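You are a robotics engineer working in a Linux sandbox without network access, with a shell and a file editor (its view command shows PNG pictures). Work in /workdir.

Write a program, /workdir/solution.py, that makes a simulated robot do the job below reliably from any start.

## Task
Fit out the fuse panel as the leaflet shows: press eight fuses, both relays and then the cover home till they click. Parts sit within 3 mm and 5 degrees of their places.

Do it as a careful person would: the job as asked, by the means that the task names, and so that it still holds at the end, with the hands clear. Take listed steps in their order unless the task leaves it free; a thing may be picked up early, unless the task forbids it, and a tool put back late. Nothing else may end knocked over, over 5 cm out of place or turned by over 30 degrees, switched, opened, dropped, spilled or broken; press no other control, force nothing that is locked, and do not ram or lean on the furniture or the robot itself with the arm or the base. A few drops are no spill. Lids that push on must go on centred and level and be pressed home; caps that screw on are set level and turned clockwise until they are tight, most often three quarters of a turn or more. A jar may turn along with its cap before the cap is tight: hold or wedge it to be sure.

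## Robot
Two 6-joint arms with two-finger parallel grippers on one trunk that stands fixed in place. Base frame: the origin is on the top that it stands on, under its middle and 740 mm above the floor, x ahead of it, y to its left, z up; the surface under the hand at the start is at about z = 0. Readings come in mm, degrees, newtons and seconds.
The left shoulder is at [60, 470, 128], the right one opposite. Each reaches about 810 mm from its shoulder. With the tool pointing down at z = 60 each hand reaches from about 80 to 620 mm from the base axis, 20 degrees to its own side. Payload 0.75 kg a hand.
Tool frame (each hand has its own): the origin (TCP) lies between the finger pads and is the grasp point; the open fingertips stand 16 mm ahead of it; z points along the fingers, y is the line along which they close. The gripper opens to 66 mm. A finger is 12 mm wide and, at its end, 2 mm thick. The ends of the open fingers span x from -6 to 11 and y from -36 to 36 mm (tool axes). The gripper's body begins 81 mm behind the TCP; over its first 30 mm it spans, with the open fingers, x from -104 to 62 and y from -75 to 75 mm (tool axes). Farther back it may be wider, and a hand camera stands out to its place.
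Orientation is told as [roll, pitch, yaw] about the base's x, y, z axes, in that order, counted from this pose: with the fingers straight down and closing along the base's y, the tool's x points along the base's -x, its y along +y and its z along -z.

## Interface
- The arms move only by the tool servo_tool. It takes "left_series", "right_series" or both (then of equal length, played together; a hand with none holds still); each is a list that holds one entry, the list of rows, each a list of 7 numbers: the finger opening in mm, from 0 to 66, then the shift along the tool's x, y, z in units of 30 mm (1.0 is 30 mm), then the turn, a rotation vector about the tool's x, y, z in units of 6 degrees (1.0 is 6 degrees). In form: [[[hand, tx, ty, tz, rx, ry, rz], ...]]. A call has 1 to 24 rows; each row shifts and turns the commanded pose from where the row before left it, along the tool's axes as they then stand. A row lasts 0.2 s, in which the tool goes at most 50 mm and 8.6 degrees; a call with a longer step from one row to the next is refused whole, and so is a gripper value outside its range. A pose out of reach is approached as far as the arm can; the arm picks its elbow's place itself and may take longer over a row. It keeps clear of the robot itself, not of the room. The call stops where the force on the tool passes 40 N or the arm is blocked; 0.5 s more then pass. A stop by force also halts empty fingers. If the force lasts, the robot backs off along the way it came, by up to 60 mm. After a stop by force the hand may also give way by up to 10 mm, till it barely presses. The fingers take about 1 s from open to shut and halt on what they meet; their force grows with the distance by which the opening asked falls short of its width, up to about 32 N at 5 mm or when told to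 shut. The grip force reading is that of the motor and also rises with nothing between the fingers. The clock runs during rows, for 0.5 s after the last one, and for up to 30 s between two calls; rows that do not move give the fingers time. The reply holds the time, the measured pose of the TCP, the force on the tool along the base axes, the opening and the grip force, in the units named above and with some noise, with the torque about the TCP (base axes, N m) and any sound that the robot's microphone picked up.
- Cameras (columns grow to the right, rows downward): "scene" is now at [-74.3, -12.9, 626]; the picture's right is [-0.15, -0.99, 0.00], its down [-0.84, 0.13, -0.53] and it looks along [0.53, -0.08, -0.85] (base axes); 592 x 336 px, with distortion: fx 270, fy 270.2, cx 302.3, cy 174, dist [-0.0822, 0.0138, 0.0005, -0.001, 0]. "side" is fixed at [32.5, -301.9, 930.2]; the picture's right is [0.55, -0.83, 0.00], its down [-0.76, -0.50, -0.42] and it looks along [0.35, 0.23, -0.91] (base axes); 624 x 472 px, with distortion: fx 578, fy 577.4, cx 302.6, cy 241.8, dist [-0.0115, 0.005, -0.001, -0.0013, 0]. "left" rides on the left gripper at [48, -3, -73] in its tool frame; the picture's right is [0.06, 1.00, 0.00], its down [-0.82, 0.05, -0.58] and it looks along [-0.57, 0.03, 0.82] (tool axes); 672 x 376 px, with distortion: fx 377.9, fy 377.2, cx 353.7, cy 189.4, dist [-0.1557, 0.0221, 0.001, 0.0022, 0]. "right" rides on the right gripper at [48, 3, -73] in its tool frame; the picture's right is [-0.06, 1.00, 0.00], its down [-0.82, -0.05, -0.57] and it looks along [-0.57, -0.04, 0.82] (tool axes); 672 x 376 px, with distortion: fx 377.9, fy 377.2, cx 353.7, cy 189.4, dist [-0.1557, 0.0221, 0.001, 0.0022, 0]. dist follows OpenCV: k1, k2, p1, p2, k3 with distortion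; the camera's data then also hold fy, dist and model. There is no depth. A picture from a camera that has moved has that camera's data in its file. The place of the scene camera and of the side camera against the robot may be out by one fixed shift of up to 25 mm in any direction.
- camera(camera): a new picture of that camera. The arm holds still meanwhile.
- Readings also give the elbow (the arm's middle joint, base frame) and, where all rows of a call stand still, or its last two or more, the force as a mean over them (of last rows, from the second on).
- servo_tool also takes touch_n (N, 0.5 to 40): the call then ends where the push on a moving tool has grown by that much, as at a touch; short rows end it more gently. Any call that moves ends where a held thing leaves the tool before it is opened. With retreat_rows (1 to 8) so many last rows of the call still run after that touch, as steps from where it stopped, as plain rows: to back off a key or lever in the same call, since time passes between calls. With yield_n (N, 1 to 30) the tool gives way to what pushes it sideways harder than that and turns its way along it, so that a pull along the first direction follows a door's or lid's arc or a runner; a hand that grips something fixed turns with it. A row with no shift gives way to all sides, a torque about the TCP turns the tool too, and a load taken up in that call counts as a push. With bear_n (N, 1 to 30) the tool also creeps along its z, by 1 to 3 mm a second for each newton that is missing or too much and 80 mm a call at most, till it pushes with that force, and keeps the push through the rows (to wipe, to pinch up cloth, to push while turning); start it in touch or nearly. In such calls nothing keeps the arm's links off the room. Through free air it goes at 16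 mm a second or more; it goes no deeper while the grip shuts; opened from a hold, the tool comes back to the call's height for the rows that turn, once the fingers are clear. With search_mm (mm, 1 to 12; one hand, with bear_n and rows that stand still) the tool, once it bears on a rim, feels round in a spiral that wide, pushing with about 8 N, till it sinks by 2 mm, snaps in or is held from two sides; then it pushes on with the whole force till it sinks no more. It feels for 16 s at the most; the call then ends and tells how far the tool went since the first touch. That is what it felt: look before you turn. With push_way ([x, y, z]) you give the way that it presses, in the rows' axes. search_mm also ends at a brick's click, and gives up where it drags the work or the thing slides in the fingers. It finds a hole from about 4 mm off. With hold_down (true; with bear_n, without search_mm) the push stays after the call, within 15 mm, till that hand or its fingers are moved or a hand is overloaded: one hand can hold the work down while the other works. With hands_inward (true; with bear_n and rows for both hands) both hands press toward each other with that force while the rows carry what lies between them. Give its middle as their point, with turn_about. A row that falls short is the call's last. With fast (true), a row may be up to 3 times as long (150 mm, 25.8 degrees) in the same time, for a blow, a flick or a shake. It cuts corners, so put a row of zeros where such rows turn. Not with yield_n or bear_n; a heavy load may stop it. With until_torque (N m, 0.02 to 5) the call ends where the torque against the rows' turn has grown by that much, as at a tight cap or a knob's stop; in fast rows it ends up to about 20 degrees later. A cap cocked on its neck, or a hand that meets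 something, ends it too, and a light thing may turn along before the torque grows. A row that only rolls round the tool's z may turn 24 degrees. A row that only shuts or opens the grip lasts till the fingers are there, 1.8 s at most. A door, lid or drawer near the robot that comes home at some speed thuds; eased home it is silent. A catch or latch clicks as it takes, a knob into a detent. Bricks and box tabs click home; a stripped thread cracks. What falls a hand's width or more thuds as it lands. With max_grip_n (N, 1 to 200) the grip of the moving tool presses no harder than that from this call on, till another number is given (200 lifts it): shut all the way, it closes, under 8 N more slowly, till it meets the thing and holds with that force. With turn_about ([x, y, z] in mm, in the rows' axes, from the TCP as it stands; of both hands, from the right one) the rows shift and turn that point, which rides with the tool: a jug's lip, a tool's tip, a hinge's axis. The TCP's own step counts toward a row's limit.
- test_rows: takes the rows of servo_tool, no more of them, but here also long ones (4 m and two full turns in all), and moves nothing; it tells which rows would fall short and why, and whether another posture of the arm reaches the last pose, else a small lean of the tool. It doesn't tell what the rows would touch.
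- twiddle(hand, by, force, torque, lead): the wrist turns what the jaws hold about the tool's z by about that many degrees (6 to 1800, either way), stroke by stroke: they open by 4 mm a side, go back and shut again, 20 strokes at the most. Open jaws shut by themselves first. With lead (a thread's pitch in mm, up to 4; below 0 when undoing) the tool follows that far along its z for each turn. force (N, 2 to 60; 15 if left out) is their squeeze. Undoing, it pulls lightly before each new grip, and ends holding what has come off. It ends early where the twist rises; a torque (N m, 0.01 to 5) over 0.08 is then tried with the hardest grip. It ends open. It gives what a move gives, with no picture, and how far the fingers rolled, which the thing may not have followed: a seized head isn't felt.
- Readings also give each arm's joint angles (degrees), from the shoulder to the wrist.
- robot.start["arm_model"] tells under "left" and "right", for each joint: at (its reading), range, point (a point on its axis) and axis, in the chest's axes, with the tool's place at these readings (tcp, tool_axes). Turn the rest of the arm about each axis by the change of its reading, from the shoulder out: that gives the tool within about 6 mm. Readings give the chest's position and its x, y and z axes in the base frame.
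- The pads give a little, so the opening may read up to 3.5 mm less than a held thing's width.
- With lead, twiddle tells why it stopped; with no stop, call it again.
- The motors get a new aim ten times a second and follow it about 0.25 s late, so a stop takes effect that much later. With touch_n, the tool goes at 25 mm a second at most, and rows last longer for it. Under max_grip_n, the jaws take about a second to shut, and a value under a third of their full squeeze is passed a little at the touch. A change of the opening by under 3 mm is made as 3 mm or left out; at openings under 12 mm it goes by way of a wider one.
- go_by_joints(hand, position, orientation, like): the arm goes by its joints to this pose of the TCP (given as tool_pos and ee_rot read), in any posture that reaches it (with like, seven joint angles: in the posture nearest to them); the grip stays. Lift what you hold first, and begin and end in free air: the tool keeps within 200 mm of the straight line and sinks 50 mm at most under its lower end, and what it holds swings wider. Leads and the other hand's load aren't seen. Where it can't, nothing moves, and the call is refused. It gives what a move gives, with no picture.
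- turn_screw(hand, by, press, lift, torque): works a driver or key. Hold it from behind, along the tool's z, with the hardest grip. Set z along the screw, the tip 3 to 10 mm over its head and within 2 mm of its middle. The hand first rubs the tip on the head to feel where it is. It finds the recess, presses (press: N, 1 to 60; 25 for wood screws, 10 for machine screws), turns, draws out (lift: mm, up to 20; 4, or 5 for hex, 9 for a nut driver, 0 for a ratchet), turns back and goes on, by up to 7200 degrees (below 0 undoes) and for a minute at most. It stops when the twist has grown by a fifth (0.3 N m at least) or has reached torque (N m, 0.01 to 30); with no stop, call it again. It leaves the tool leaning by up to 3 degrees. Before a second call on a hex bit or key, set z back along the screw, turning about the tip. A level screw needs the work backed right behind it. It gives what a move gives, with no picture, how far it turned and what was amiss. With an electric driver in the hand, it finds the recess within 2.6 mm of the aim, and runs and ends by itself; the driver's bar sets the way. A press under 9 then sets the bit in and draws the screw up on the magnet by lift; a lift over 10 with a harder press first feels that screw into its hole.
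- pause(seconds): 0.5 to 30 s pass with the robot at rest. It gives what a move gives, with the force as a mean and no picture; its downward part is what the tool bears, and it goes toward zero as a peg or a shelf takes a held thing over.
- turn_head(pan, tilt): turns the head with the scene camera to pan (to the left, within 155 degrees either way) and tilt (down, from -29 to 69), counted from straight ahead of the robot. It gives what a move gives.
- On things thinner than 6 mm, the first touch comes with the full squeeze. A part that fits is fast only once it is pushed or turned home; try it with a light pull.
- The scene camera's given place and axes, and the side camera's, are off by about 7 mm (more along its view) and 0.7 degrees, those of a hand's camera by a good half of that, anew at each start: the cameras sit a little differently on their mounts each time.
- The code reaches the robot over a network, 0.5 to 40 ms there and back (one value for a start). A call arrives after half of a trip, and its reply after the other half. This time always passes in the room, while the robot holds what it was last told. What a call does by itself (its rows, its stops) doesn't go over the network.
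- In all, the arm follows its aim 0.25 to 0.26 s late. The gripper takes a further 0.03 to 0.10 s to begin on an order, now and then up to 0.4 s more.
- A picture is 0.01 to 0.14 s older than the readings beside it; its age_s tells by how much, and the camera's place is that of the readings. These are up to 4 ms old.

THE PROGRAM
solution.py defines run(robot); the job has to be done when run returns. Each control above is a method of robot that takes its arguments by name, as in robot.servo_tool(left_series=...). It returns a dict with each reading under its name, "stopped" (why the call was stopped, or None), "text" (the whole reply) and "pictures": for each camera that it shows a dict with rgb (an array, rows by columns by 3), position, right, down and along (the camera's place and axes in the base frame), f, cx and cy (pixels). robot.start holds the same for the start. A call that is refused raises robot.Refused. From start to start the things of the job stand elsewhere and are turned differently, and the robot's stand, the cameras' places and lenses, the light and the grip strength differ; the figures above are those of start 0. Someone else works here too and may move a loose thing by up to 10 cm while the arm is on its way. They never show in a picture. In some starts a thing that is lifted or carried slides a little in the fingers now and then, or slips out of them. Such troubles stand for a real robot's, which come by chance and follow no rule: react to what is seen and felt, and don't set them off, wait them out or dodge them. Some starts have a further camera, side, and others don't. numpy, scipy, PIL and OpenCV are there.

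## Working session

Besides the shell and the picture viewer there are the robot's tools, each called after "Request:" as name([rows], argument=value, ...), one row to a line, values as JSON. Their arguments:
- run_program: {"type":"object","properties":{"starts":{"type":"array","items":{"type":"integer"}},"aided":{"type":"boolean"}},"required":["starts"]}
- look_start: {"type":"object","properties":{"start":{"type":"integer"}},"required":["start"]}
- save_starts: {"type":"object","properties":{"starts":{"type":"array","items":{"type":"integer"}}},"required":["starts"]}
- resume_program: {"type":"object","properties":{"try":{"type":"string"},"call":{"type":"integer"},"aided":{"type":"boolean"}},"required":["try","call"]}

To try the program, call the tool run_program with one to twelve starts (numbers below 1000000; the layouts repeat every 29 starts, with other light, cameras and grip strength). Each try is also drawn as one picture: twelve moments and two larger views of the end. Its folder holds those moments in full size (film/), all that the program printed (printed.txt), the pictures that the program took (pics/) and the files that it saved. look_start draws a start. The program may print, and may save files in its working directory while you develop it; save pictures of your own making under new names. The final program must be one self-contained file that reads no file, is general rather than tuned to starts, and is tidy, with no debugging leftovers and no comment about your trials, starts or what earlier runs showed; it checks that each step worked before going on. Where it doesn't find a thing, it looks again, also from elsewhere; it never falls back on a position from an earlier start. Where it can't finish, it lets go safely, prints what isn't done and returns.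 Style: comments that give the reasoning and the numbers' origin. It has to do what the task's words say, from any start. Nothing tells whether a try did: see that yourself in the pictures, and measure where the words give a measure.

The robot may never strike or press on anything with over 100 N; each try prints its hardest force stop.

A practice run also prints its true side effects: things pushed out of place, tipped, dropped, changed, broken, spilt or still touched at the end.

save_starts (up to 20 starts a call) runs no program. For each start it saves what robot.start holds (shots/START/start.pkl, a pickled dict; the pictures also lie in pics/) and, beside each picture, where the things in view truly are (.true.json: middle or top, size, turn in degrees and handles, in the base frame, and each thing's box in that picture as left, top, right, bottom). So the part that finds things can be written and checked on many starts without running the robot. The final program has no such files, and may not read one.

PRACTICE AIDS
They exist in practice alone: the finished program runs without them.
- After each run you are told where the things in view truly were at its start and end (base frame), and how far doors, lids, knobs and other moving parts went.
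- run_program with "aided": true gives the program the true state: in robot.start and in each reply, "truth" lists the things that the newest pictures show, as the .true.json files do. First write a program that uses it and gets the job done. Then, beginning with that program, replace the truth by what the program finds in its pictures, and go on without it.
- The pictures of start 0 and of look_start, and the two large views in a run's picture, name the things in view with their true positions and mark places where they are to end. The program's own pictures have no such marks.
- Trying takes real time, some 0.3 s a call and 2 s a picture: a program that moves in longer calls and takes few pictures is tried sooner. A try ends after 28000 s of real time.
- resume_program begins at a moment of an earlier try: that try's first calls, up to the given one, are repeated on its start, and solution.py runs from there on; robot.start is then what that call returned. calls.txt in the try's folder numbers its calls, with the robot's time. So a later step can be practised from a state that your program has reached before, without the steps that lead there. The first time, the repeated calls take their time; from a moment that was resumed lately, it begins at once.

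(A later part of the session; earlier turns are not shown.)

```bash
cd /workdir && cat src/j_parts.py src/k_locate.py src/m_survey.py src/f_outline.py
```

```text
# ---------------------------------------------------------------- telling the parts apart

# What makes a patch worth a closer look, against the table's grey: the span of hues in degrees, and
# the least chroma. Wood has the hue of orange, but under half its chroma.
COLOURS = {"red": (-15, 9, 0.25), "brown": (9, 25, 0.13), "orange": (25, 41, 0.44), "yellow": (41, 65, 0.3),
           "green": (105, 165, 0.18), "blue": (-165, -118, 0.25)}


def hue_and_chroma(tone):
    red, green, blue = np.moveaxis(tone, -1, 0)
    return np.arctan2(0.866 * (green - blue), red - (green + blue) / 2) / DEG, np.ptp(tone, axis=-1)


def colour_of(p, views):
    """The name of a fuse that lies flat, by the middle of its broad face in some close views.

    With the pictures' gamma undone, glare adds the same to each channel and leaves hue and chroma
    alone. Brown, which is only a dark orange, then has a chroma of 0.3, the others of 0.7 to 2.
    """
    face = apply(p, grid((3, 10), (-6, 6), 1, FUSE.half[2]))
    hue, chroma = hue_and_chroma(np.median([view.sample(view.tone, face) ** 2.2 for view in views], axis=(0, 1, 2)))
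    hues = {"red": 0, "orange": 21, "yellow": 46, "green": 129, "blue": -131}
    return "brown" if chroma < 0.55 and abs(hue) < 40 else min(hues, key=lambda name: abs(hues[name] - hue))


def body_layer(name, view):
    """What fit_outline needs to find a part's edges: its own hue, or for a relay its darkness."""
    if name == "relay":
        return view, 1.1 - view.tone.mean(2), 0.05, RELAY.solids
    own = np.mean(COLOURS[name][:2]) * DEG
    return view, view.tone @ np.float32(np.cos(own - vec(0, 120, 240) * DEG)), 0.04, FUSE.solids


def head_layer(name, view):
    """The same for the face of its head alone: a relay's label is white, a fuse outshines the panel."""
    if name == "relay":
        return view, view.tone.mean(2), 0.05, [RELAY.head]
    return view, body_layer(name, view)[1] + 0.5 * view.tone.max(2), 0.045, [FUSE.head]


def painted(view, blocks, grow):
    """A mask of the pixels that show some blocks, each made larger by `grow`."""
    mask = np.zeros(view.clear.shape, np.uint8)
    for p, box in blocks:
        points = apply(p, skin(np.array(box) + vec(-grow, grow), 25))
        local = apply(inv(view.pose), points)
        points = points[local[:, 2] > 0.45 * norm(local)]
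        if len(points) > 2:
            cv2.fillConvexPoly(mask, cv2.convexHull(view.project(points).round().astype(np.int32)), 1)
    return mask > 0


class Blob:
    """A patch of a part's colour: where its line of sight comes to rest, and how large it is there."""

    def __init__(self, name, view, contour, room):
        self.name, self.view = name, view
        self.rim = cv2.convexHull(contour)[:, 0]
        self.rays = view.rays(self.rim)[:, :2].astype(np.float32)
        moments = cv2.moments(self.rays * 1000)
        self.ray = view.pose[:3, :3] @ vec(moments["m10"] / moments["m00"], moments["m01"] / moments["m00"], 1000) / 1000
        half = shape_of(name).half[2]
        # It lies on the highest top that is under its line of sight.
        self.level = max(level for level in LEVELS if level <= room.top_under(self.at(level + half)))
        self.point = self.at(self.level + half)

    def at(self, height):
        eye = self.view.pose[:3, 3]
        return eye + self.ray * (height - eye[2]) / min(self.ray[2], -0.05)

    def sides(self, point):
        """Its least and greatest side in mm, if it were at that point."""
        return np.sort(cv2.minAreaRect(self.rays * 1000)[1]) / 1000 * apply(inv(self.view.pose), point)[2]


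def blobs_in(view, room):
    """All patches that may be a loose part, and the dark bars that may be the cover's handle."""
    scale = view.focal[0] / view.pose[2, 3]  # pixels to the mm
    hue, chroma = hue_and_chroma(cv2.GaussianBlur(view.tone, (0, 0), 0.7))
    masks = [(name, (hue > low) & (hue <= high) & (chroma > least), chroma + 0.05) for name, (low, high, least) in COLOURS.items()]
    grey = cv2.blur(view.tone.max(2), (2, 2))
    table = np.where(painted(view, room.tops()[1:], 2.5) | (view.clear < 1), np.float32(1), grey)
    ground = np.minimum(cv2.morphologyEx(table, cv2.MORPH_CLOSE, np.ones((int(45 * scale),) * 2)), 1.1)  # wipes out a relay
    # A relay in the board's shadow only stands out at a darker level.
    masks += [("relay", (table < share * ground) & (chroma < 0.13), 1 / (grey + 0.02)) for share in 0.66 * 0.88 ** np.arange(9)]
    inside = cv2.erode(view.clear, np.ones((5, 5)), borderValue=0)
    blobs = []
    for name, mask, strength in masks:
        size = int((3 if name == "relay" else 1.2) * scale + 2) | 1
        mask = cv2.morphologyEx(np.uint8(mask), cv2.MORPH_OPEN, np.ones((size, size)))
        for contour in cv2.findContours(mask, cv2.RETR_EXTERNAL, cv2.CHAIN_APPROX_NONE)[0]:
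            rim = np.float32(contour[:, 0])
            if cv2.contourArea(contour) < 25 or read_at(inside, rim[None]).mean() < 0.85:
                continue
            outward = (rim - rim.mean(0)) / (norm(rim - rim.mean(0))[:, None] + 1e-6)
            inner, outer, beyond = (np.log(read_at(strength, (rim + way * outward)[None]) + 1e-3) for way in (-2, 2.5, 7))
            blob = Blob(name, view, contour, room)
            blob.sharp = np.median(inner - outer - np.clip(outer - beyond, 0, 0.15)) > 0.3  # unlike a shadow
            short, long = blob.sides(blob.point)
            if name == "relay" and blob.sharp and abs(blob.sides(blob.at(HANDLE_TOP))[1] - 48) < 9 and 7 < short < 30:
                blob.name, blob.point = "cover", blob.at(HANDLE_TOP - 3)
            elif not ((12 < short < 34 and 18 < long < 40) if name == "relay" else (blob.sharp and 2.5 < short < 20 and 11 < long < 26)):
                continue
            if (within(blob.point, TABLE.mean(0)[:2], np.ptp(TABLE, axis=0)[:2] / 2 + 40)
                    and not hidden(view.pose[:3, 3], blob.point[None], room.surroundings())[0]
                    and all(other.name != blob.name or norm(other.point - blob.point) > 10 or blob.sharp > other.sharp for other in blobs)):
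                blobs.append(blob)
    return blobs

# ---------------------------------------------------------------- how a part lies

# Heading, pitch and roll in degrees: a part rests on one of its faces, or leans about one of its edges.
RESTING = [(heading, *tip) for heading in range(0, 180, 3) for tip in ((0, 0), (90, 0), (0, 90))]
LEANING = [(heading, *tip) for heading in range(0, 180, 5) for angle in (-65, -52, -40, -28, -16, 16, 28, 40, 52, 65)
           for tip in ((angle, 0), (0, angle))]


def match_turns(name, view, centre, axes):
    """Slide the outline of the part's body, turned in each of many ways, over the picture's edges.

    Returns for each turn how well it fits at best (0 to 1), and the pixel of its middle there.
    """
    half, reach = shape_of(name).half, 60 + int(20 * view.focal[0] / norm(centre - view.pose[:3, 3]))
    middle = view.project(centre).round()
    window = middle + grid((-reach, reach), (-reach, reach), 1, 0)[..., :2]
    _, image, floor, _ = body_layer(name, view)
    patch = read_at(image, window)
    if name == "relay":  # in the shade its edges are faint, but as large a share of the light
        patch = -0.5 * np.log(np.maximum(1.1 - patch, 0.02))
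    slope = -np.stack(np.gradient(cv2.GaussianBlur(patch, (0, 0), 0.9) - cv2.GaussianBlur(patch, (0, 0), 3)), -1)
    ways = np.arange(24) * 15 * DEG
    facing = np.maximum(slope @ np.array([np.cos(ways), np.sin(ways)]) / (norm(slope)[..., None] + 1e-9), 0) ** 6
    maps = np.moveaxis(facing, -1, 0) * norm(slope) / (norm(slope) + 0.15 * floor) * read_at(view.clear, window)
    either = maps + np.roll(maps, 12, axis=0)  # edges between faces, and a relay's against deep shade, go either way
    maps = np.float32([np.maximum(maps, either * (0.7 if name == "relay" else 0)), either]).ravel()

    # A box shows six edges between a face that is seen and one that is not, and three between seen faces.
    seen = np.sign((view.pose[:3, 3] - centre) @ axes + 1e-9) * half
    ends = np.array([[seen * np.roll((end, *sides), k) for end in (-1, 1)] for sides in ((1, -1), (-1, 1), (1, 1)) for k in range(3)])
    ends = view.project(centre + np.einsum("nij,eknj->neki", axes, ends)) - middle
    along = ends[:, :, 1] - ends[:, :, 0]
    normal = along[..., ::-1] * vec(1, -1)
    normal *= np.sign((normal * ends.sum(2)).sum(-1))[..., None]
    which = np.round(np.arctan2(normal[..., 1], normal[..., 0]) / (15 * DEG)).astype(int) % 24 + np.repeat((0, 0, 24), 3)
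    points = (ends[:, :, :1] + along[:, :, None] * np.linspace(0.1, 0.9, 6)[:, None]).round().astype(int) + reach
    size = 2 * reach + 1
    index = (which[..., None] * size + points[..., 0]) * size + points[..., 1]
    slides = grid((-15, 15), (-15, 15), 1, 0)[..., :2].reshape(-1, 2).astype(int)
    lengths = norm(along) * np.repeat((1, 1, 0.4), 3)
    weights = np.repeat(lengths / lengths.sum(1, keepdims=True) / 6, 6, axis=1)
    scores = np.array([weight @ maps[rows.reshape(-1, 1) + slides @ (size, 1)] for weight, rows in zip(weights, index)])
    return scores.max(1), view.project(centre) + slides[scores.argmax(1)]


def pin_contrast(shape, view, p):
    """How clearly two bright or dark pins, with a gap between, stand out of the part's foot."""
    middle, half, height = shape.pins
    side = np.sign(apply(inv(p), view.pose[:3, 3])[2])
    along = np.linspace(shape.body[0, 1] + 2, shape.whole[0, 1] - 1.2, 5)
    strips = apply(p, [[(x, y, side * height) for x in along] for y in (-middle - half - 1.6, -middle, 0, middle, middle + half + 1.6)])
    if not view.shows(view.project(strips.reshape(-1, 3))).all():
        return 0.0
    level = view.sample(view.tone, strips).mean(1)
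    steps = level[[1, 1, 3, 3]] - level[[0, 2, 2, 4]]
    typical = steps.mean(0)
    return max(np.sort(steps @ typical)[:2].mean() / (norm(typical) * np.sqrt(3) + 1e-6), 0) / level.mean()


def locate(name, sights, level, props):
    """A part's pose from close sights (view, rough middle), lying on that level among `props`.

    Returns the pose, how well its outline fits, and by how much the pins favour this way round.
    """
    shape, rough = shape_of(name), sights[0][1]
    turns = RESTING + LEANING * bool(distances(rough[None], props)[0] < shape.whole[0, 1] * 0.7 + 4)
    axes = Rotation.from_euler("ZYX", turns, degrees=True).as_matrix()
    matches = [match_turns(name, *sight, axes) for sight in sights]
    fit = np.mean([scores for scores, _ in matches], axis=0)
    merit = fit + 0.04 * (axes[:, 2, 2] > 0.999)  # nearly all parts lie flat
    options = []
    for _ in range(10):
        k = merit.argmax()
        for turned in (axes[k], axes[k] @ rot(Z * np.pi)):  # the body looks the same from both ends
            height = level - ((shape.points - shape.middle) @ turned[2]).min()
            # The views disagree by a mm or two, and more if the height is wrong; the steeper ones depend less on it.
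            points = np.array([view.hit(pixels[k], height) for (view, _), (_, pixels) in zip(sights, matches)])
            middle = np.average(points, axis=0, weights=[view.pose[2, 2] ** 8 + 1e-9 for view, _ in sights])
            p = pose(turned, middle - turned @ shape.middle)
            pins = sum(pin_contrast(shape, view, shifted(p, point - middle)) for (view, _), point in zip(sights, points))
            # It can neither be inside a prop nor lean on thin air, and a fuse stands on its blades only in a slot.
            apart = distances(apply(p, shape.points), props).min()
            on_blades = shape is FUSE and turned[2, 0] < -0.99 and not level
            odd = max(-apart - 1.5, (apart - 2.5) * (k >= len(RESTING)), 3 * on_blades, 0)
            doubt = 0.06 * min(odd, 3) + 0.02 * norm(points - points.mean(0)).mean()
            options.append((merit[k] + 0.3 * min(pins, 0.35) - doubt, p, fit[k], pins))
        merit[np.abs((axes * axes[k]).sum(1)).min(1) > np.cos(14 * DEG)] = -1
    _, best, quality, pins = max(options, key=lambda option: option[0])
    rival = max([0] + [other for _, p, fits, other in options if p[:3, 0] @ best[:3, 0] < 0.3 and fits > quality - 0.15])
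    return best if best[2, 2] >= 0 else best @ pose(rot(X * np.pi)), quality, pins - rival

# ---------------------------------------------------------------- looking over the table

def sweep(arms, room, spots, distance):
    """Yield pictures, each of as many unseen spots as may be, till all in reach have been seen."""
    unseen = np.ones(len(spots), bool)
    targets = np.unique((spots / 90).round() * 90, axis=0)
    for arm in arms:
        blank = arm.framed(arm.robot.start["pictures"][arm.side], OPEN)
        margin = int(2 * 14 * blank.focal[0] / distance)  # so that a part on the spot shows whole
        blank.clear = cv2.erode(blank.clear, np.ones((margin, margin)), borderValue=0)
        hands, shown = [], []
        for target in targets:
            for hand in vantages(arm, room, target, distance, (35, 15), 30):
                camera = hand @ inv(arm.tips)
                sight = spots - camera[:3, 3]
                seen = unseen & blank.shows(blank.project(spots, camera)) & (sight[:, 2] < -0.7 * norm(sight))
                seen[seen] = ~hidden(camera[:3, 3], spots[seen], room.fixtures())
                hands.append(hand)
                shown.append(seen)
        joints = np.array([arm.joints_for(hand) for hand in hands])
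        while hands:
            gains = (np.array(shown) & unseen).sum(1)
            if gains.max() < max(3, 0.03 * unseen.sum()):
                break
            park_others(arms, arm, room)
            choice = (gains / (2 + np.abs(joints - arm.q).max(1))).argmax()
            unseen &= ~shown[choice]
            yield look_from(arm, room, hands[choice])


def park_others(arms, arm, room):
    for other in arms:
        if other is not arm:
            park(other, room)


def nearest_first(arms, point):
    return sorted(arms, key=lambda arm: norm(apply(arm.base, arm.chain.shoulder) - point))


def close_look(arms, room, point, distance, unlike=()):
    """A view of a point by whichever arm gets there; None if neither does."""
    for arm in nearest_first(arms, point):
        park_others(arms, arm, room)
        view = watch(arm, room, point, distance, unlike)
        if view:
            return view
    return None


def blob_near(view, room, name, point, reach):
    blobs = [blob for blob in blobs_in(view, room) if blob.name == name and norm(blob.point - point) < reach]
    return min(blobs, key=lambda blob: norm(blob.point - point), default=None)


def examine(arms, room, name, point, level, view=None):
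    """Measure the part that seems to lie there, from up to three sides; None if it is no such part.

    A close view that is already at hand may be enough, if it leaves no doubt.
    """
    sights, enough = [], 1 if view else 2
    while len(sights) < 3:
        view = view or close_look(arms, room, point, 175, [seen for seen, _ in sights])
        if view is None:
            return None
        blob = blob_near(view, room, name, point, 10 if sights else 22)
        sights.append((view, blob.point if blob else point))
        found, quality, pins = locate(name, sights, level, room.props())
        dbg('  examine', name, len(sights), blob is not None, apply(found, shape_of(name).middle), found[2, :3], round(quality, 2), round(pins, 2))  #D
        if quality < 0.3 and len(sights) > 2 - enough:
            return None
        point, view = apply(found, shape_of(name).middle) if quality > 0.3 else point, None
        if len(sights) >= enough and quality > 0.6 - 0.05 * len(sights) and pins > 0.12 / len(sights):
            break
    miscalled = name != "relay" and found[2, 2] > 0.99 and colour_of(found, [seen for seen, _ in sights]) != name
    if miscalled: dbg('  MISCALLED', name, colour_of(found, [seen for seen, _ in sights]))  #D
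    return Part(name, found) if quality > 0.4 and not miscalled else None


def examine_cover(arms, room, point):
    views = []
    for distance in (260, 300):
        view = close_look(arms, room, point, distance, views)
        blob = view and blob_near(view, room, "cover", point, 25)
        if blob:
            found, share = locate_cover(blob)
            dbg('  cover', found[:2, 3], yaw_of(found) / DEG, share)  #D
            if share > 0.3:
                return found
        views += [view] if view else []
    return None


def candidates_in(views, room):
    """Patches that may be something that is lacking: the cover's handle first, then the likeliest."""
    rated = []
    for blob in (blob for view in views for blob in blobs_in(view, room) if room.lacks(blob.name)):
        if blob.name == "cover":
            rated.append((blob, locate_cover(blob)[1] - 0.2))
        else:
            _, quality, pins = locate(blob.name, [(blob.view, blob.point)], blob.level, room.props())
            rated.append((blob, quality + min(pins, 0.3) + 0.1 * blob.sharp - 0.45))

    def promise(candidate):
        blob, merit = candidate
        alike = [m for other, m in rated if other.name == blob.name and norm(other.point - blob.point) < 15]
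        dud = any(norm(blob.point - place) < 15 for place in room.duds)
        return blob.name == "cover", not dud, np.mean(alike) * min(len(alike), 3) ** 0.5 + 0.01 * merit

    return [blob for blob, merit in sorted(rated, key=promise, reverse=True) if merit > -0.1]


def search(arms, room, middle, radius, distance):
    """Look over the table round a point for all that is lacking, and put what is found in the room."""
    spots = TABLE[norm((TABLE - middle)[:, :2]) < radius]
    spots = spots + np.outer([room.top_under(spot) + 4 for spot in spots], Z)
    spots = spots[distances(spots, room.surroundings()) > 3]
    if room.lacks("cover"):
        spots = np.vstack([spots, spots[::3] * vec(1, 1, 0) + Z * HANDLE_TOP])
    views = list(sweep(arms, room, spots, distance))
    dbg('search', middle, radius, len(views))  #D
    if room.holder is None:
        room.holder = find_holder(views, room)
        dbg('holder', None if room.holder is None else room.holder[:2, 3])  #D
    tried = [(part.name, part.middle) for part in room.parts]
    for blob in candidates_in(views, room):
        if not room.lacks(blob.name) or any(name == blob.name and norm(blob.point - place) < 14 for name, place in tried):
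            continue
        if blob.name == "cover":
            room.cover = found = examine_cover(arms, room, blob.point)
        elif room.cover is not None and hidden(blob.view.pose[:3, 3], blob.point[None], [(room.cover, COVER_HANDLE)])[0]:
            continue
        else:
            found = examine(arms, room, blob.name, blob.point, blob.level)
            if found and all(norm(found.middle - part.middle) > 4 for part in room.parts):
                room.parts.append(found)
                tried.append((found.name, found.middle))
        tried.append((blob.name, blob.point))
        if found is None:
            room.duds.append(blob.point)

# ---------------------------------------------------------------- outlines

def corners_of(box):
    return np.array(np.meshgrid(*box, indexing="ij"), float).reshape(3, -1).T


def outline(view, corners, p):
    """Points on the silhouette of some convex solids at pose p, a few pixels apart, and the outward normals."""
    pixels = [view.project(apply(p, c)).astype(np.float32) for c in corners]
    hulls = [cv2.convexHull(uv, returnPoints=False)[:, 0] for uv in pixels]
    sides = []
    for uv, hull in zip(pixels, hulls):
        along = uv[np.roll(hull, -1)] - uv[hull]
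        sides.append(along[:, ::-1] * vec(1, -1) / (norm(along)[:, None] + 1e-9))
    points, normals = [np.zeros((0, 3))], [np.zeros((0, 2))]
    for k, hull in enumerate(hulls):
        for a, b, normal in zip(hull, np.roll(hull, -1), sides[k]):
            length = norm(pixels[k][b] - pixels[k][a])
            if not 4 < length < 1000:
                continue
            share = np.linspace(2, length - 2, min(int(length / 2), 30))[:, None] / length
            line = corners[k][a] + share * (corners[k][b] - corners[k][a])
            just_outside = view.project(apply(p, line)) + 0.2 * normal
            for uv, other, outward in zip(pixels, hulls, sides):
                covered = (((just_outside[:, None] - uv[other]) * outward).sum(-1) < 0).all(1)
                line, just_outside = line[~covered], just_outside[~covered]
            points.append(line)
            normals.append(np.tile(normal, (len(line), 1)))
    return np.vstack(points), np.vstack(normals)


def find_edges(image, pixels, normals, reach, floor):
    """Where, along each normal, an image of `how much like the thing` drops to nothing.

    The drop is judged against the level inside, so that a dim face counts as much as a bright one.
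    Returns the offsets in pixels and whether a drop above `floor` was there.
    """
    steps = np.arange(-reach - 2, reach + 2.1, 0.5)
    lines = pixels[:, None] + normals[:, None] * steps[:, None]
    sideways = normals[:, None, ::-1] * vec(1, -1)
    profile = np.mean([read_at(image, lines + side * sideways) for side in (-1, 0, 1)], axis=0)
    drop = profile[:, :-8] - profile[:, 8:]
    slope = np.maximum(profile[:, :-2] - profile[:, 2:], 0)
    score = drop * slope[:, 3:-3] / (np.abs(profile[:, :-8]) + np.abs(profile[:, 8:]) + 4 * floor) ** 1.7
    best, each = score.argmax(1), np.arange(len(pixels))
    near = best[:, None] + np.arange(7)
    weight = slope[each[:, None], near] ** 2 + 1e-12
    return (weight * steps[1:-1][near]).sum(1) / weight.sum(1), drop[each, best] > floor


def fit_outline(layers, prior, doubt, reaches, start=None):
    """The pose, near `prior` within `doubt` (six values along its axes), whose outlines fit best.

    A layer is (view, image, floor, solids). Returns the pose and, for each layer, the share of its
    visible outline that lies on an edge.
    """
    step = np.zeros(6) if start is None else difference(prior, start)
    for reach in reaches:
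        sightings = []
        for view, image, floor, solids in layers:
            points, normals = outline(view, solids, nudged(prior, step))
            pixels = view.project(apply(nudged(prior, step), points))
            visible = view.shows(pixels)
            points, normals, pixels = points[visible], normals[visible], pixels[visible]
            offsets, found = find_edges(image, pixels, normals, reach, floor) if len(points) else (np.zeros(0), [])
            edges = pixels + normals * offsets[:, None]
            sightings.append((view, points[found], normals[found], edges[found], len(points)))

        def misses(s):
            p = nudged(prior, s)
            return [((view.project(apply(p, points)) - edges) * normals).sum(1) for view, points, normals, edges, _ in sightings]

        noise, count = 0.2 + 0.15 * reach, sum(map(len, misses(step)))
        step = solve(lambda s: np.r_[np.concatenate(misses(s)) / noise, s / doubt], step, np.repeat((0.02, 1e-3), 3), 5,
                     np.r_[np.ones(count), np.full(6, 9)])
    return nudged(prior, step), [(np.abs(miss) < 1).sum() / max(seen[-1], 12) for miss, seen in zip(misses(step), sightings)]
```

```bash
cd /workdir && cat src/g_room.py src/h_plan.py src/i_ready.py src/p_cover.py
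```

```text
# ---------------------------------------------------------------- the things, and room for the hand

def skin(box, spacing):
    """Points on the faces of a box."""
    axes = [np.linspace(low, high, 2 + int((high - low) / spacing)) for low, high in box]
    points = np.array(np.meshgrid(*axes)).reshape(3, -1).T
    return points[(points[..., None] == np.array(box)).any((1, 2))]


class Shape:
    """A part's own frame starts in the middle of its head: x runs to the pins, y along its width."""

    def __init__(self, boxes, length, pins, head, seated, leeway):
        self.head = corners_of(((0, 0), (-head[0], head[0]), (-head[1], head[1])))  # what stands out on the head's face
        self.pins = pins  # y of a pin's middle, half its width, and z of its outer face
        self.solids, self.seated = [corners_of(box) for box in boxes], seated  # seated: the head's height at home
        self.body = np.c_[np.min(boxes, axis=(0, 2)), np.max(boxes, axis=(0, 2))]
        self.whole = np.array([(0, length), *self.body[1:]])
        self.middle, self.half = self.body.mean(1), np.ptp(self.body, axis=1) / 2
        self.take_gap = 2 * self.half[1] + 14  # the opening with which the hand comes down on it
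        self.leave_gap = 2 * self.half[1] + leeway  # in the socket it leaves the fingers midway to the next part
        reach = pins[0] + pins[1]
        self.points = np.vstack([skin(self.body, 5), skin(((self.body[0, 1], length), (-reach, reach), (-pins[2], pins[2])), 4)])


# Sizes from outlines in close pictures; the fuse is the standard blade type, with a rim on its head.
# A relay's head bears a white label.
FUSE = Shape([((0, 2.2), (-9.55, 9.55), (-2.46, 2.46)), ((2.2, 12.1), (-9.27, 9.27), (-2.42, 2.42))],
             length=18.8, pins=(4.6, 2.6, 0.3), head=(9.7, 2.65), seated=49.4, leeway=9)
RELAY = Shape([((0, 22), (-11, 11), (-7.12, 7.12)), ((22, 24.2), (-10.97, 10.97), (-7.5, 7.5))],
              length=31.0, pins=(3.95, 1.55, 4.0), head=(8.07, 4.63), seated=61.3, leeway=15)

TABLE = grid((-290, 350), (-460, 340), 20, 0).reshape(-1, 3)  # where the job's things may lie
LEVELS = 0, 10, 18, 28, 40  # the table, the board, the holder, the panel's tier and its plate
HOLDER = ((-115, 115), (-45, 45), (0, 18))
COVER = ((-98, 98), (-55, 55), (0, 42))
COVER_HANDLE = ((-21.7, 21.7), (-5.8, 5.8), (42, 56))
HANDLE_TOP = COVER_HANDLE[2][1]
LEAFLET_FACE = pose(rot(Y * 28 * DEG))
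LEAFLET = ((0, 170), (-210, 210), (0, 301))  # its face, and all that lies behind it


def shape_of(name):
    return RELAY if name == "relay" else FUSE


class Part:
    def __init__(self, name, p):
        self.name, self.pose = name, p
        self.shape = shape_of(name)
        self.home = False

    @property
    def middle(self):
        return apply(self.pose, self.shape.middle)


# The rest of the hand, measured like FINGER: rails, camera, the motor that stands out behind, and the wrist.
HAND_BODY = np.vstack([skin(box, 19) for box in (
    ((-26, 26), (-76, 76), (-118, -86)), ((40, 70), (-18, 18), (-115, -86)), ((-140, -80), (-27, 27), (-168, -112)),
    ((-108, 58), (-30, 30), (-130, -97)), ((-50, 35), (-36, 36), (-250, -130)))])


def hand_skin(gap):
    """Points on the hand, and the room that each needs: the farther from the tips, the less sure it is."""
    depths = vec(0, 2, 4, 7, 10, 14, 18, 23, 29, 36, 44, 53, 63, 74, 85)
    x0, x1, inner, outer = (np.interp(depths, FINGER[:, 0], column) for column in FINGER.T[1:])
    fingers = [np.c_[x0 + share * (x1 - x0), way * (gap / 2 + y), -depths]
               for share in (0, 0.33, 0.67, 1) for y in (inner, outer) for way in (-1, 1)]
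    points = np.vstack(fingers + [HAND_BODY])
    return points, 0.7 - 0.045 * points[:, 2]


def distances(points, blocks):
    """From each point to the nearest of some (pose, box) blocks; below 0 inside one."""
    frames = np.array([p for p, _ in blocks], np.float32)
    boxes = np.array([box for _, box in blocks], np.float32)
    local = (np.float32(points) - frames[:, None, :3, 3]) @ frames[:, :3, :3]
    beyond = np.maximum(boxes[:, None, :, 0] - local, local - boxes[:, None, :, 1])
    return (norm(np.maximum(beyond, 0)) + np.minimum(beyond.max(-1), 0)).min(0)


def hidden(eye, points, blocks):
    """Whether one of the blocks stands between the eye and each point."""
    frames, boxes = np.array([p for p, _ in blocks]), np.array([box for _, box in blocks])
    start = (eye - frames[:, None, :3, 3]) @ frames[:, :3, :3]
    way = (points - eye) @ frames[:, :3, :3] + 1e-9
    a, b = (boxes[:, None, :, 0] - start) / way, (boxes[:, None, :, 1] - start) / way
    return (np.maximum(np.minimum(a, b).max(-1), 0) < np.minimum(np.maximum(a, b).min(-1), 1)).any(0)


class Room:
    """What stands on the table, in the panel's frame."""

    def __init__(self, panel):
        self.robot_base = inv(panel)
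        self.parts = []
        self.holder = self.cover = None
        self.duds = []  # places where something looked like a part but was none
        self.awkward = []  # places where a part was laid down but could then not be taken
        self.last_seen = {}  # by name: where to look first for a thing that has gone missing
        self.leaflet = flat_pose(140, 0, 0)  # the middle of its foot; till it is measured, keep well clear

    def surroundings(self):
        """What stands round the work, as (pose, box) blocks."""
        here = np.eye(4)
        blocks = [(self.robot_base, ((-55, 55), (-55, 55), (0, 130))), (self.robot_base, ((-40, 40), (-40, 40), (0, 700)))]
        blocks += [(self.robot_base, ((-60, 165), (y - 110, y + 110), (0, 70))) for y in (-470, 470)]  # the arms' feet
        blocks += [(self.leaflet @ LEAFLET_FACE, LEAFLET), (here, ((372, 470), (-900, 900), (0, 900)))]  # and the wall
        blocks += [(here, ((57, 75), (y - 8, y + 8), (0, 28))) for y in (-30, 30)]  # the panel's two terminal posts
        # Other work stands on both sides. Left: a tray of parts, a food mill and its leaflet. Right: a cake on a slate.
        boxes = [((-120, 140), (316, 460), (0, 50)), ((-120, 175), (362, 900), (0, 135)), ((175, 372), (385, 900), (0, 270)),
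                 ((-155, -25), (-575, -346), (0, 9)), ((-127, -53), (-550, -370), (0, 70)), ((-260, 372), (-900, -575), (0, 70))]
        return blocks + [(here, box) for box in boxes]

    def tops(self):
        """The panel's three steps and the holder: what a part may lie on."""
        blocks = [(np.eye(4), ((-x, x), (-y, y), (0, z))) for (x, y), z in ((BOARD, 10), (TIER, 28), (PLATE, PLATE_TOP))]
        return blocks + [(self.holder, HOLDER)] * (self.holder is not None)

    def top_under(self, point):
        return max([0] + [box[2][1] for p, box in self.tops() if within(apply(inv(p), point), 0, (box[0][1], box[1][1]))])

    def props(self):
        """What a part may lean on."""
        return self.tops() + [(part.pose, part.shape.body) for part in self.parts if part.home]

    def fixtures(self):
        spares = self.holder, ((-105, 105), (-32, 32), (0, 29))  # spare fuses stand 10 mm out of its slots
        return self.surroundings() + self.tops() + [spares] * (self.holder is not None)

    def blocks(self, without=None):
        blocks = self.fixtures() + [(part.pose, part.shape.whole) for part in self.parts if part is not without]
        if self.cover is not None and without is not COVER:
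            blocks += [(self.cover, COVER), (self.cover, COVER_HANDLE)]
        return blocks

    def clearance(self, arm, hand, gap, without=None, load=np.zeros((0, 3))):
        """Room to spare round the hand, the forearm and `load` (points in the hand's frame)."""
        points, needs = hand_skin(gap)
        wrist, elbow = apply(hand, (0, 0, -216)), apply(arm.base, arm.chain.elbow(arm.joints_for(hand)))
        body = apply(hand, points)
        table = (body[:, 2] - needs)[points[:, 2] < -20].min()
        points = np.vstack([body, np.linspace(wrist, elbow, 9), apply(hand, load)])
        needs = np.r_[needs, np.full(9, 45), np.zeros(len(load))]
        return min(table + 3, (distances(points, self.blocks(without)) - needs).min())

    def table_colour(self, view):
        """The colour of the bare table in a view; None if too little of it shows."""
        bare = TABLE[(distances(TABLE, self.blocks()) > 8) & ~hidden(view.pose[:3, 3], TABLE + Z, self.blocks())]
        pixels = view.project(bare)
        pixels = pixels[view.shows(pixels)]
        return np.percentile(read_at(view.rgb, pixels[None])[0], 60, axis=0) + 1 if len(pixels) > 8 else None

    def lacks(self, name):
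        if name == "cover":
            return self.cover is None
        return sum(part.name == name for part in self.parts) < sum(socket[0] == name for socket in SOCKETS)

    def loose(self, name):
        return [part for part in self.parts if part.name == name and not part.home]

    def lose(self, thing, place, why):
        """Strike off a part or the cover, to be looked for round that place; returns the setback."""
        if thing is COVER:
            self.cover, self.last_seen["cover"] = None, place
        else:
            self.parts.remove(thing)
            self.last_seen[thing.name] = place
        return Setback(why)

    def allows(self, arm, hand, gap, without=None, margin=4 * DEG):
        """Whether the arm can come straight down onto this pose."""
        return (all(arm.chain.margin(arm.joints_for(shifted(hand, Z * up))) > margin for up in (0, 60))
                and all(self.clearance(arm, shifted(hand, Z * up), gap, without) > 0 for up in (0, 25, 60, 100)))

# ---------------------------------------------------------------- planning

HOVER = 1.2  # tips that rub on the table drag the hand aside when they shut
TRAVEL_HEIGHT = 115.0  # tips over the cover, the cake and the seated relays, with the arm's sag to spare


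def raised(arm, hand, height):
    """Joint values up a vertical line to that height, as far as the arm can follow it."""
    path = [arm.joints_for(hand)]
    least = min(DEG, arm.chain.margin(path[0]) - DEG)  # a joint that is at its stop already may stay there
    for up in np.arange(20, height - hand[2, 3] + 20, 20):
        q = arm.joints_for(shifted(hand, Z * up))
        if arm.chain.margin(q) < least or np.abs(q - path[-1]).max() > 30 * DEG:
            break
        path.append(q)
    return path


def spaced(corners):
    """Joint values along straight ways between the corners, so close that no part of the arm jumps 40 mm."""
    levers = vec(650, 600, 450, 200, 230, 150)
    return np.vstack([np.linspace(a, b, 2 + int(norm((b - a) * levers) / 30))[1:] for a, b in zip(corners, corners[1:])])


def travel(arm, room, goal, gap=None):
    """Rise, swing across by the joints, and come down to `goal`."""
    height = TRAVEL_HEIGHT - min([0, *(arm.load @ goal[2, :3])])
    up, down = raised(arm, arm.hand_at(arm.aim), height), raised(arm, goal, height)[::-1]
    ends = np.array([up[-1], down[0]])
    least = min(DEG, min(map(arm.chain.margin, ends)) - DEG)
    for wanted in (22, 8):
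        # Where the straight swing would graze something, the shoulder first lifts and the elbow draws in;
        # near the robot's mast the waist turns outward as well.
        for out, (lift, tuck) in product((0, 15), ((0, 0), (7, 0), (14, 14), (15, 0), (25, 15), (35, 35), (25, -5), (48, 38))):
            vias = ends + vec(out * np.sign(arm.chain.shoulder[1]), -lift, tuck, 0, 0, 0) * DEG
            if min(map(arm.chain.margin, vias)) < least:
                continue
            path = spaced([ends[0], *vias, ends[1]])
            # The ends may have to be near something; the room that is asked for grows with the way from them.
            from_end = 25 * np.minimum(np.arange(len(path)), np.arange(len(path))[::-1])
            if all(room.clearance(arm, arm.hand_at(q), OPEN, arm.held, arm.load) > min(wanted, 0.2 * way)
                   for q, way in zip(path, from_end) if way > 25):
                arm.play(up[1:])
                arm.play([ends[0], *(vias if lift else []), ends[1], *down], gap)
                return
    raise Setback("no free way for the arm")


def upright_grip(shape, tilt):
    """The hand in a lying part's frame, leaning back over its head by `tilt`, camera side down.

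    Turned by a right angle, the part stands upright with the camera looking down on its head. The
    lower corner of the tips sits just over the table; the other one stays clear of the plate.
    """
    corner = vec(0.8 if shape is FUSE else 6.0, 0, max(HOVER - shape.half[2], -3.5))
    return pose(pointing_down(0, -tilt), corner + TIP_HALF * vec(np.cos(tilt), 0, np.sin(tilt)))


def seat_of(shape, x, y):
    """A part's pose in its socket, with the side that lay on top toward the robot."""
    return pose(np.column_stack([-Z, -Y, -X]), (x, y, shape.seated))


def opening(width, slack):
    return min(width + 2 * slack, OPEN)


def free_spots(room, part):
    """Places with open table round them, the nearest to the panel first: the model is best there."""
    spots = grid((-250, 150), (-330, 250), 20, 8).reshape(-1, 3)
    spots = spots[distances(spots, room.blocks(part)) > 26]
    for place in room.awkward:
        spots = spots[norm(spots - place) > 30]
    return spots[np.argsort(norm(spots))] * vec(1, 1, 0)


def takeable(arm, room, part, lying, grip, margin):
    """Whether the hand fits there, with nothing between its low camera and the part's head."""
    if not room.allows(arm, lying @ grip, part.shape.take_gap, part, margin):
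        return False
    sight = np.linspace((lying @ grip @ inv(arm.tips))[:3, 3], lying[:3, 3], 15)
    return distances(sight, room.blocks(part)).min() > 13


def open_places(room, part):
    """Yield poses, flat on the table and turned every way, in which a part would lie free."""
    for spot in free_spots(room, part):
        for heading in np.arange(0, 360, 15) * DEG:
            yield flat_pose(*spot[:2], heading, part.shape.half[2]) @ pose(place=-part.shape.middle)


def stagings(arm, room, part, grip):
    """Yield poses, flat on the table, from which the arm can take the part with that upright grip."""
    # The part never lands exactly as planned, so the take must also work a little off.
    offs = [np.zeros(6)] + [vec(3 * a, 3 * b, 0, 0, 0, 6 * DEG * c) for a, b, c in product((-1, 1), repeat=3)]
    for margin in (14 * DEG, 7 * DEG):
        for lying in open_places(room, part):
            if all(takeable(arm, room, part, nudged(lying, off), grip, margin) for off in offs):
                yield lying


def fetch_grips(part):
    """Ways to pinch a part as it lies, the surest first: (hand, opening)."""
    shape, axes = part.shape, part.pose[:3, :3]
    corners = apply(part.pose, corners_of(shape.whole))
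    flat = abs(axes[2, 2]) > 0.8
    options = []
    for axis, cost in ((1, 0), (0, 3), (2, 5)):  # across its width, end to end, across its thickness
        if abs(axes[2, axis]) > 0.72:
            continue
        square = np.arctan2(axes[1, axis], axes[0, axis])
        for skew in (0, 12, -12, 24, -24, 36, -36):
            across = rot(Z * (square + skew * DEG)) @ X
            extent = corners @ across
            centre = part.middle + across * ((extent.max() + extent.min()) / 2 - part.middle @ across)
            lowest = max(corners[:, 2].min() + HOVER, centre[2] - 5)
            for side in (-90, 90):
                for lean in vec(0, 15, -15, 30, -30, 45, -45) * DEG:
                    turned = pointing_down(square + (skew + side) * DEG, lean)
                    for rise in np.arange(0, corners[:, 2].max() - lowest - 3.5, 4):
                        hand = pose(turned, (*centre[:2], lowest + rise + TIP_HALF * abs(np.sin(lean))))
                        for slack, tight in ((6, 0), (3.5, 2), (2, 4)):
                            options.append((cost + abs(skew) / 3 + abs(lean) * 3 * flat + rise / 3 + tight,
                                            hand, opening(np.ptp(extent), slack)))
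    options.sort(key=lambda option: option[0])
    return [option[1:] for option in options]


def laid_down(shape, hand, held, lying):
    """The hand's pose that lays a held part as nearly as it can in the pose `lying`.

    The hand only swings about its closing line, till its camera or its motor nears the table:
    a part topples the rest of the way.
    """
    line = hand[:3, 1]
    lean = np.arctan2(np.cross(-Z, hand[:3, 2]) @ line, -hand[2, 2])
    flat = [np.arctan2(np.cross(up, Z) @ line, up[2]) for up in (held[:3, 2], -held[:3, 2])]
    possible = np.clip(flat, -48 * DEG - lean, 32 * DEG - lean)
    swing = rot(line * possible[np.abs(possible - flat).argmin()])
    turn = rot(Z * (yaw_of(lying) - yaw_of(swing @ held[:3, :3]))) @ swing
    move = pose(turn, apply(lying, shape.middle) - turn @ apply(held, shape.middle))
    ends = np.vstack([apply(move @ held, corners_of(shape.whole)), apply(move @ hand, TIP_HALF * np.array([X, -X]))])
    return shifted(move @ hand, Z * (0.5 - ends[:, 2].min()))


def vantages(arm, room, target, distance, leans=(35, 22, 48, 8, -6), stride=15):
    """Hand poses in reach, well over the table, from which the camera looks straight at a point."""
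    for lean in vec(*leans) * DEG:  # at 35 degrees the camera looks straight down
        for yaw in np.arange(0, 360, stride) * DEG:
            camera = pose(pointing_down(yaw, lean)) @ inv(arm.tips)
            hand = pose(pointing_down(yaw, lean), target - camera[:3, 2] * distance - camera[:3, 3])
            if arm.chain.margin(arm.joints_for(hand)) > 5 * DEG and room.clearance(arm, hand, OPEN) > 15:
                yield hand


def look_from(arm, room, hand):
    travel(arm, room, hand, OPEN)
    arm.rest()
    return arm.look()


def watch(arm, room, target, distance, unlike=()):
    """Take a picture of a point, as steeply as may be and 30 degrees from each of the views `unlike`."""
    others = [(target - view.pose[:3, 3]) / norm(target - view.pose[:3, 3]) for view in unlike]
    options = []
    for reach in (distance, 1.4 * distance):
        for hand in vantages(arm, room, target, reach):
            camera = hand @ inv(arm.tips)
            apart = np.arccos(np.clip(max([0.87] + [camera[:3, 2] @ other for other in others]), -1, 1))
            ring = target + np.vstack([np.eye(3), -np.eye(3)[:2]]) * vec(10, 10, 3)
            options.append((4 * camera[2, 2] - 5 * apart + 0.3 * np.abs(arm.joints_for(hand) - arm.q).max() + 2 * reach / distance
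                            + hidden(camera[:3, 3], ring, room.fixtures()).sum(), hand))
    return look_from(arm, room, min(options, key=lambda option: option[0])[1]) if options else None

# ---------------------------------------------------------------- getting an arm ready

def park(arm, room):
    """Take the hand up and out to its own side, ahead of its shoulder."""
    place = arm.chain.shoulder * vec(0, 1, 0) + vec(290, 0, 270)
    hand = arm.hand_at(arm.chain.joints(pose(pointing_down(), place)))
    if norm(hand[:3, 3] - arm.hand[:3, 3]) > 50:
        travel(arm, room, hand, OPEN)


def calibrate(arm, room):
    """Fit the arm's model to views of the panel from postures as unlike as possible; measure the tips."""
    hands = [hand for distance in (220, 280) for hand in vantages(arm, room, Z * PLATE_TOP, distance)]
    blank = arm.framed(arm.robot.start["pictures"][arm.side], OPEN)
    words = np.c_[WORDS[:, :2], np.full(len(WORDS), PLATE_TOP)]
    # The first view is aimed with the roughest model, so it should show the labels with room round them.
    shown = np.array([[np.min([blank.shows(blank.project(words + off, hand @ inv(arm.tips)))
                               for off in reach * np.array([X, -X, Y, -Y])], axis=0).sum() for reach in (11, 25)]
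                      for hand in hands])
    joints = np.array([arm.joints_for(hand) for hand in hands]) * vec(3, 3, 3, 1, 1, 0.5)
    novelty = np.full(len(hands), 9.0)
    for _ in range(14):
        if len(arm.sightings) >= 6:
            break
        merit = novelty * (shown[:, 0] >= min(10, shown[:, 0].max() - 2)) if arm.sightings else shown.sum(1) * np.minimum(novelty, 1)
        choice = merit.argmax()
        novelty = np.minimum(novelty, norm(joints - joints[choice]))
        view = look_from(arm, room, hands[choice])
        agree = fit_camera(view, (10, 3 * DEG), (True, True, False, False)) if arm.sightings else 0
        if agree < 8:
            view.pose = arm.camera_at(arm.q)
            agree = lock_on(view) - 4
        if agree >= 8:
            arm.learn(view)
    if len(arm.sightings) < 4:
        raise Setback("the panel's labels were not seen clearly")
    # The tips show against bare table, which is all round the panel; a few views make sure of it.
    side = np.sign(arm.chain.shoulder[1])
    for count, (x, y) in enumerate([(-170, 120), (-190, 20), (-140, 210), (120, 160), (-170, -80), (120, 60)]):
        view = watch(arm, room, vec(x, side * y, 0), 260)
        if count >= 1 and view and arm.find_tips(view):
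            return
    raise Setback("the fingertips were not seen clearly")

# ---------------------------------------------------------------- the cover

COVER_SKIN = skin(COVER, 25)


def cover_places(room):
    """Yield poses in which the cover would stand free on the table, the nearest to the panel first."""
    blocks = room.blocks(COVER)
    for spot in free_spots(room, COVER):
        for heading in np.arange(0, 360, 20) * DEG:
            if distances(apply(flat_pose(*spot[:2], heading, 5), COVER_SKIN), blocks).min() > 14:
                yield flat_pose(*spot[:2], heading)


def check_cover(arm, view):
    """Measure where the handle sits in the fingers. A tilt hardly shows, so it is left as it was."""
    hand = view.pose @ arm.tips
    fits = [fit_cover(view, hand @ arm.in_hand, vec(3, 1, 3, 0.1 * DEG, 0.2 * DEG, DEG), False, reaches)
            for reaches in ((3, 2, 2), (16, 10, 7, 4, 2))]  # a wide search may be led astray by the words below
    found, (share,) = max(fits, key=lambda fit: fit[1])
    dbg('  cover held', round(share, 2), difference(hand @ arm.in_hand, found) / np.repeat((1, DEG), 3)); note(cover=found)  #D
    if share < 0.4:
        raise Setback("the cover does not hang in the fingers as it should")
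    arm.in_hand = inv(hand) @ found


def take_cover(arms, arm, room, grip):
    """Take the cover by its handle, and measure how it hangs."""
    park_others(arms, arm, room)
    TAG[0] = 'cover'  #D
    travel(arm, room, shifted(room.cover @ grip, Z * 60), OPEN)
    on_table = abs(room.cover[2, 3]) < 4 and room.cover[2, 2] > 0.9999
    for height in (60, 12) if on_table else ():  # only there does its handle show well from above
        arm.sink(shifted(room.cover @ grip, Z * height), 3 if height > 12 else 0.6)
        found, shares = fit_cover(arm.look(), room.cover, vec(4, 4, 2, 0.3 * DEG, 0.3 * DEG, 2 * DEG))
        dbg('  cover fit', np.round(shares, 2), difference(room.cover, found) / np.repeat((1, DEG), 3)); note(cover=found)  #D
        if shares[0] < 0.4:
            raise room.lose(COVER, room.cover[:3, 3], "the cover is no longer there")
        room.cover = flat_pose(*found[:2, 3], yaw_of(found), found[2, 3])
    arm.rest(1, COVER_GAP)
    arm.sink(room.cover @ grip)
    dbg('  sunk', arm.hand[:3, 3] - (room.cover @ grip)[:3, 3], arm.force)  #D
    if arm.hand[2, 3] > (room.cover @ grip)[2, 3] + 6:
        raise room.lose(COVER, room.cover[:3, 3], "the fingers landed on something")
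    grasp(arm, COVER, room.cover, COVER_SKIN)
    arm.shift(Z * 30)
    check_cover(arm, arm.look())


def set_cover_down(arm, room, place):
    travel(arm, room, shifted(place @ inv(arm.in_hand), Z * 15))
    arm.sink(shifted(place @ inv(arm.in_hand), -Z * 2), 2)
    let_go(arm, COVER_GAP, 60)
    room.cover = place


def fit_on(arm, room, seat):
    """Lower the held cover round the plate and press it till it clicks; then let go."""
    TAG[0] = 'fit'  #D
    entry = PLATE_TOP - seat[2, 3]
    travel(arm, room, shifted(seat @ inv(arm.in_hand), Z * (entry + 40)))
    # It has 2 mm of play round the plate. An unseen tilt in the fingers shifts its rim lengthwise.
    for along in (0, 2.5, -2.5):
        aimed = seat @ pose(place=along * X)
        for height in (entry + 28, entry + 10, entry + 3):  # the relays stand 21 mm over the plate
            arm.sink(shifted(aimed @ inv(arm.in_hand), Z * height))
            check_cover(arm, fix_by_words(arm))
        clicked, _ = seat_held(arm, aimed, entry, apply(seat, Z * COVER[2][1]), 33)
        arm.look(); note(cover=arm.hand @ arm.in_hand)  #D
        if clicked:
            let_go(arm, COVER_GAP, 60)
            arm.trim, room.cover = np.eye(4), seat
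            return
        dbg('  MISSED', (arm.hand @ arm.in_hand)[2, 3] - seat[2, 3])  #D
        arm.rise(45)
    raise Setback("the cover does not click")
```

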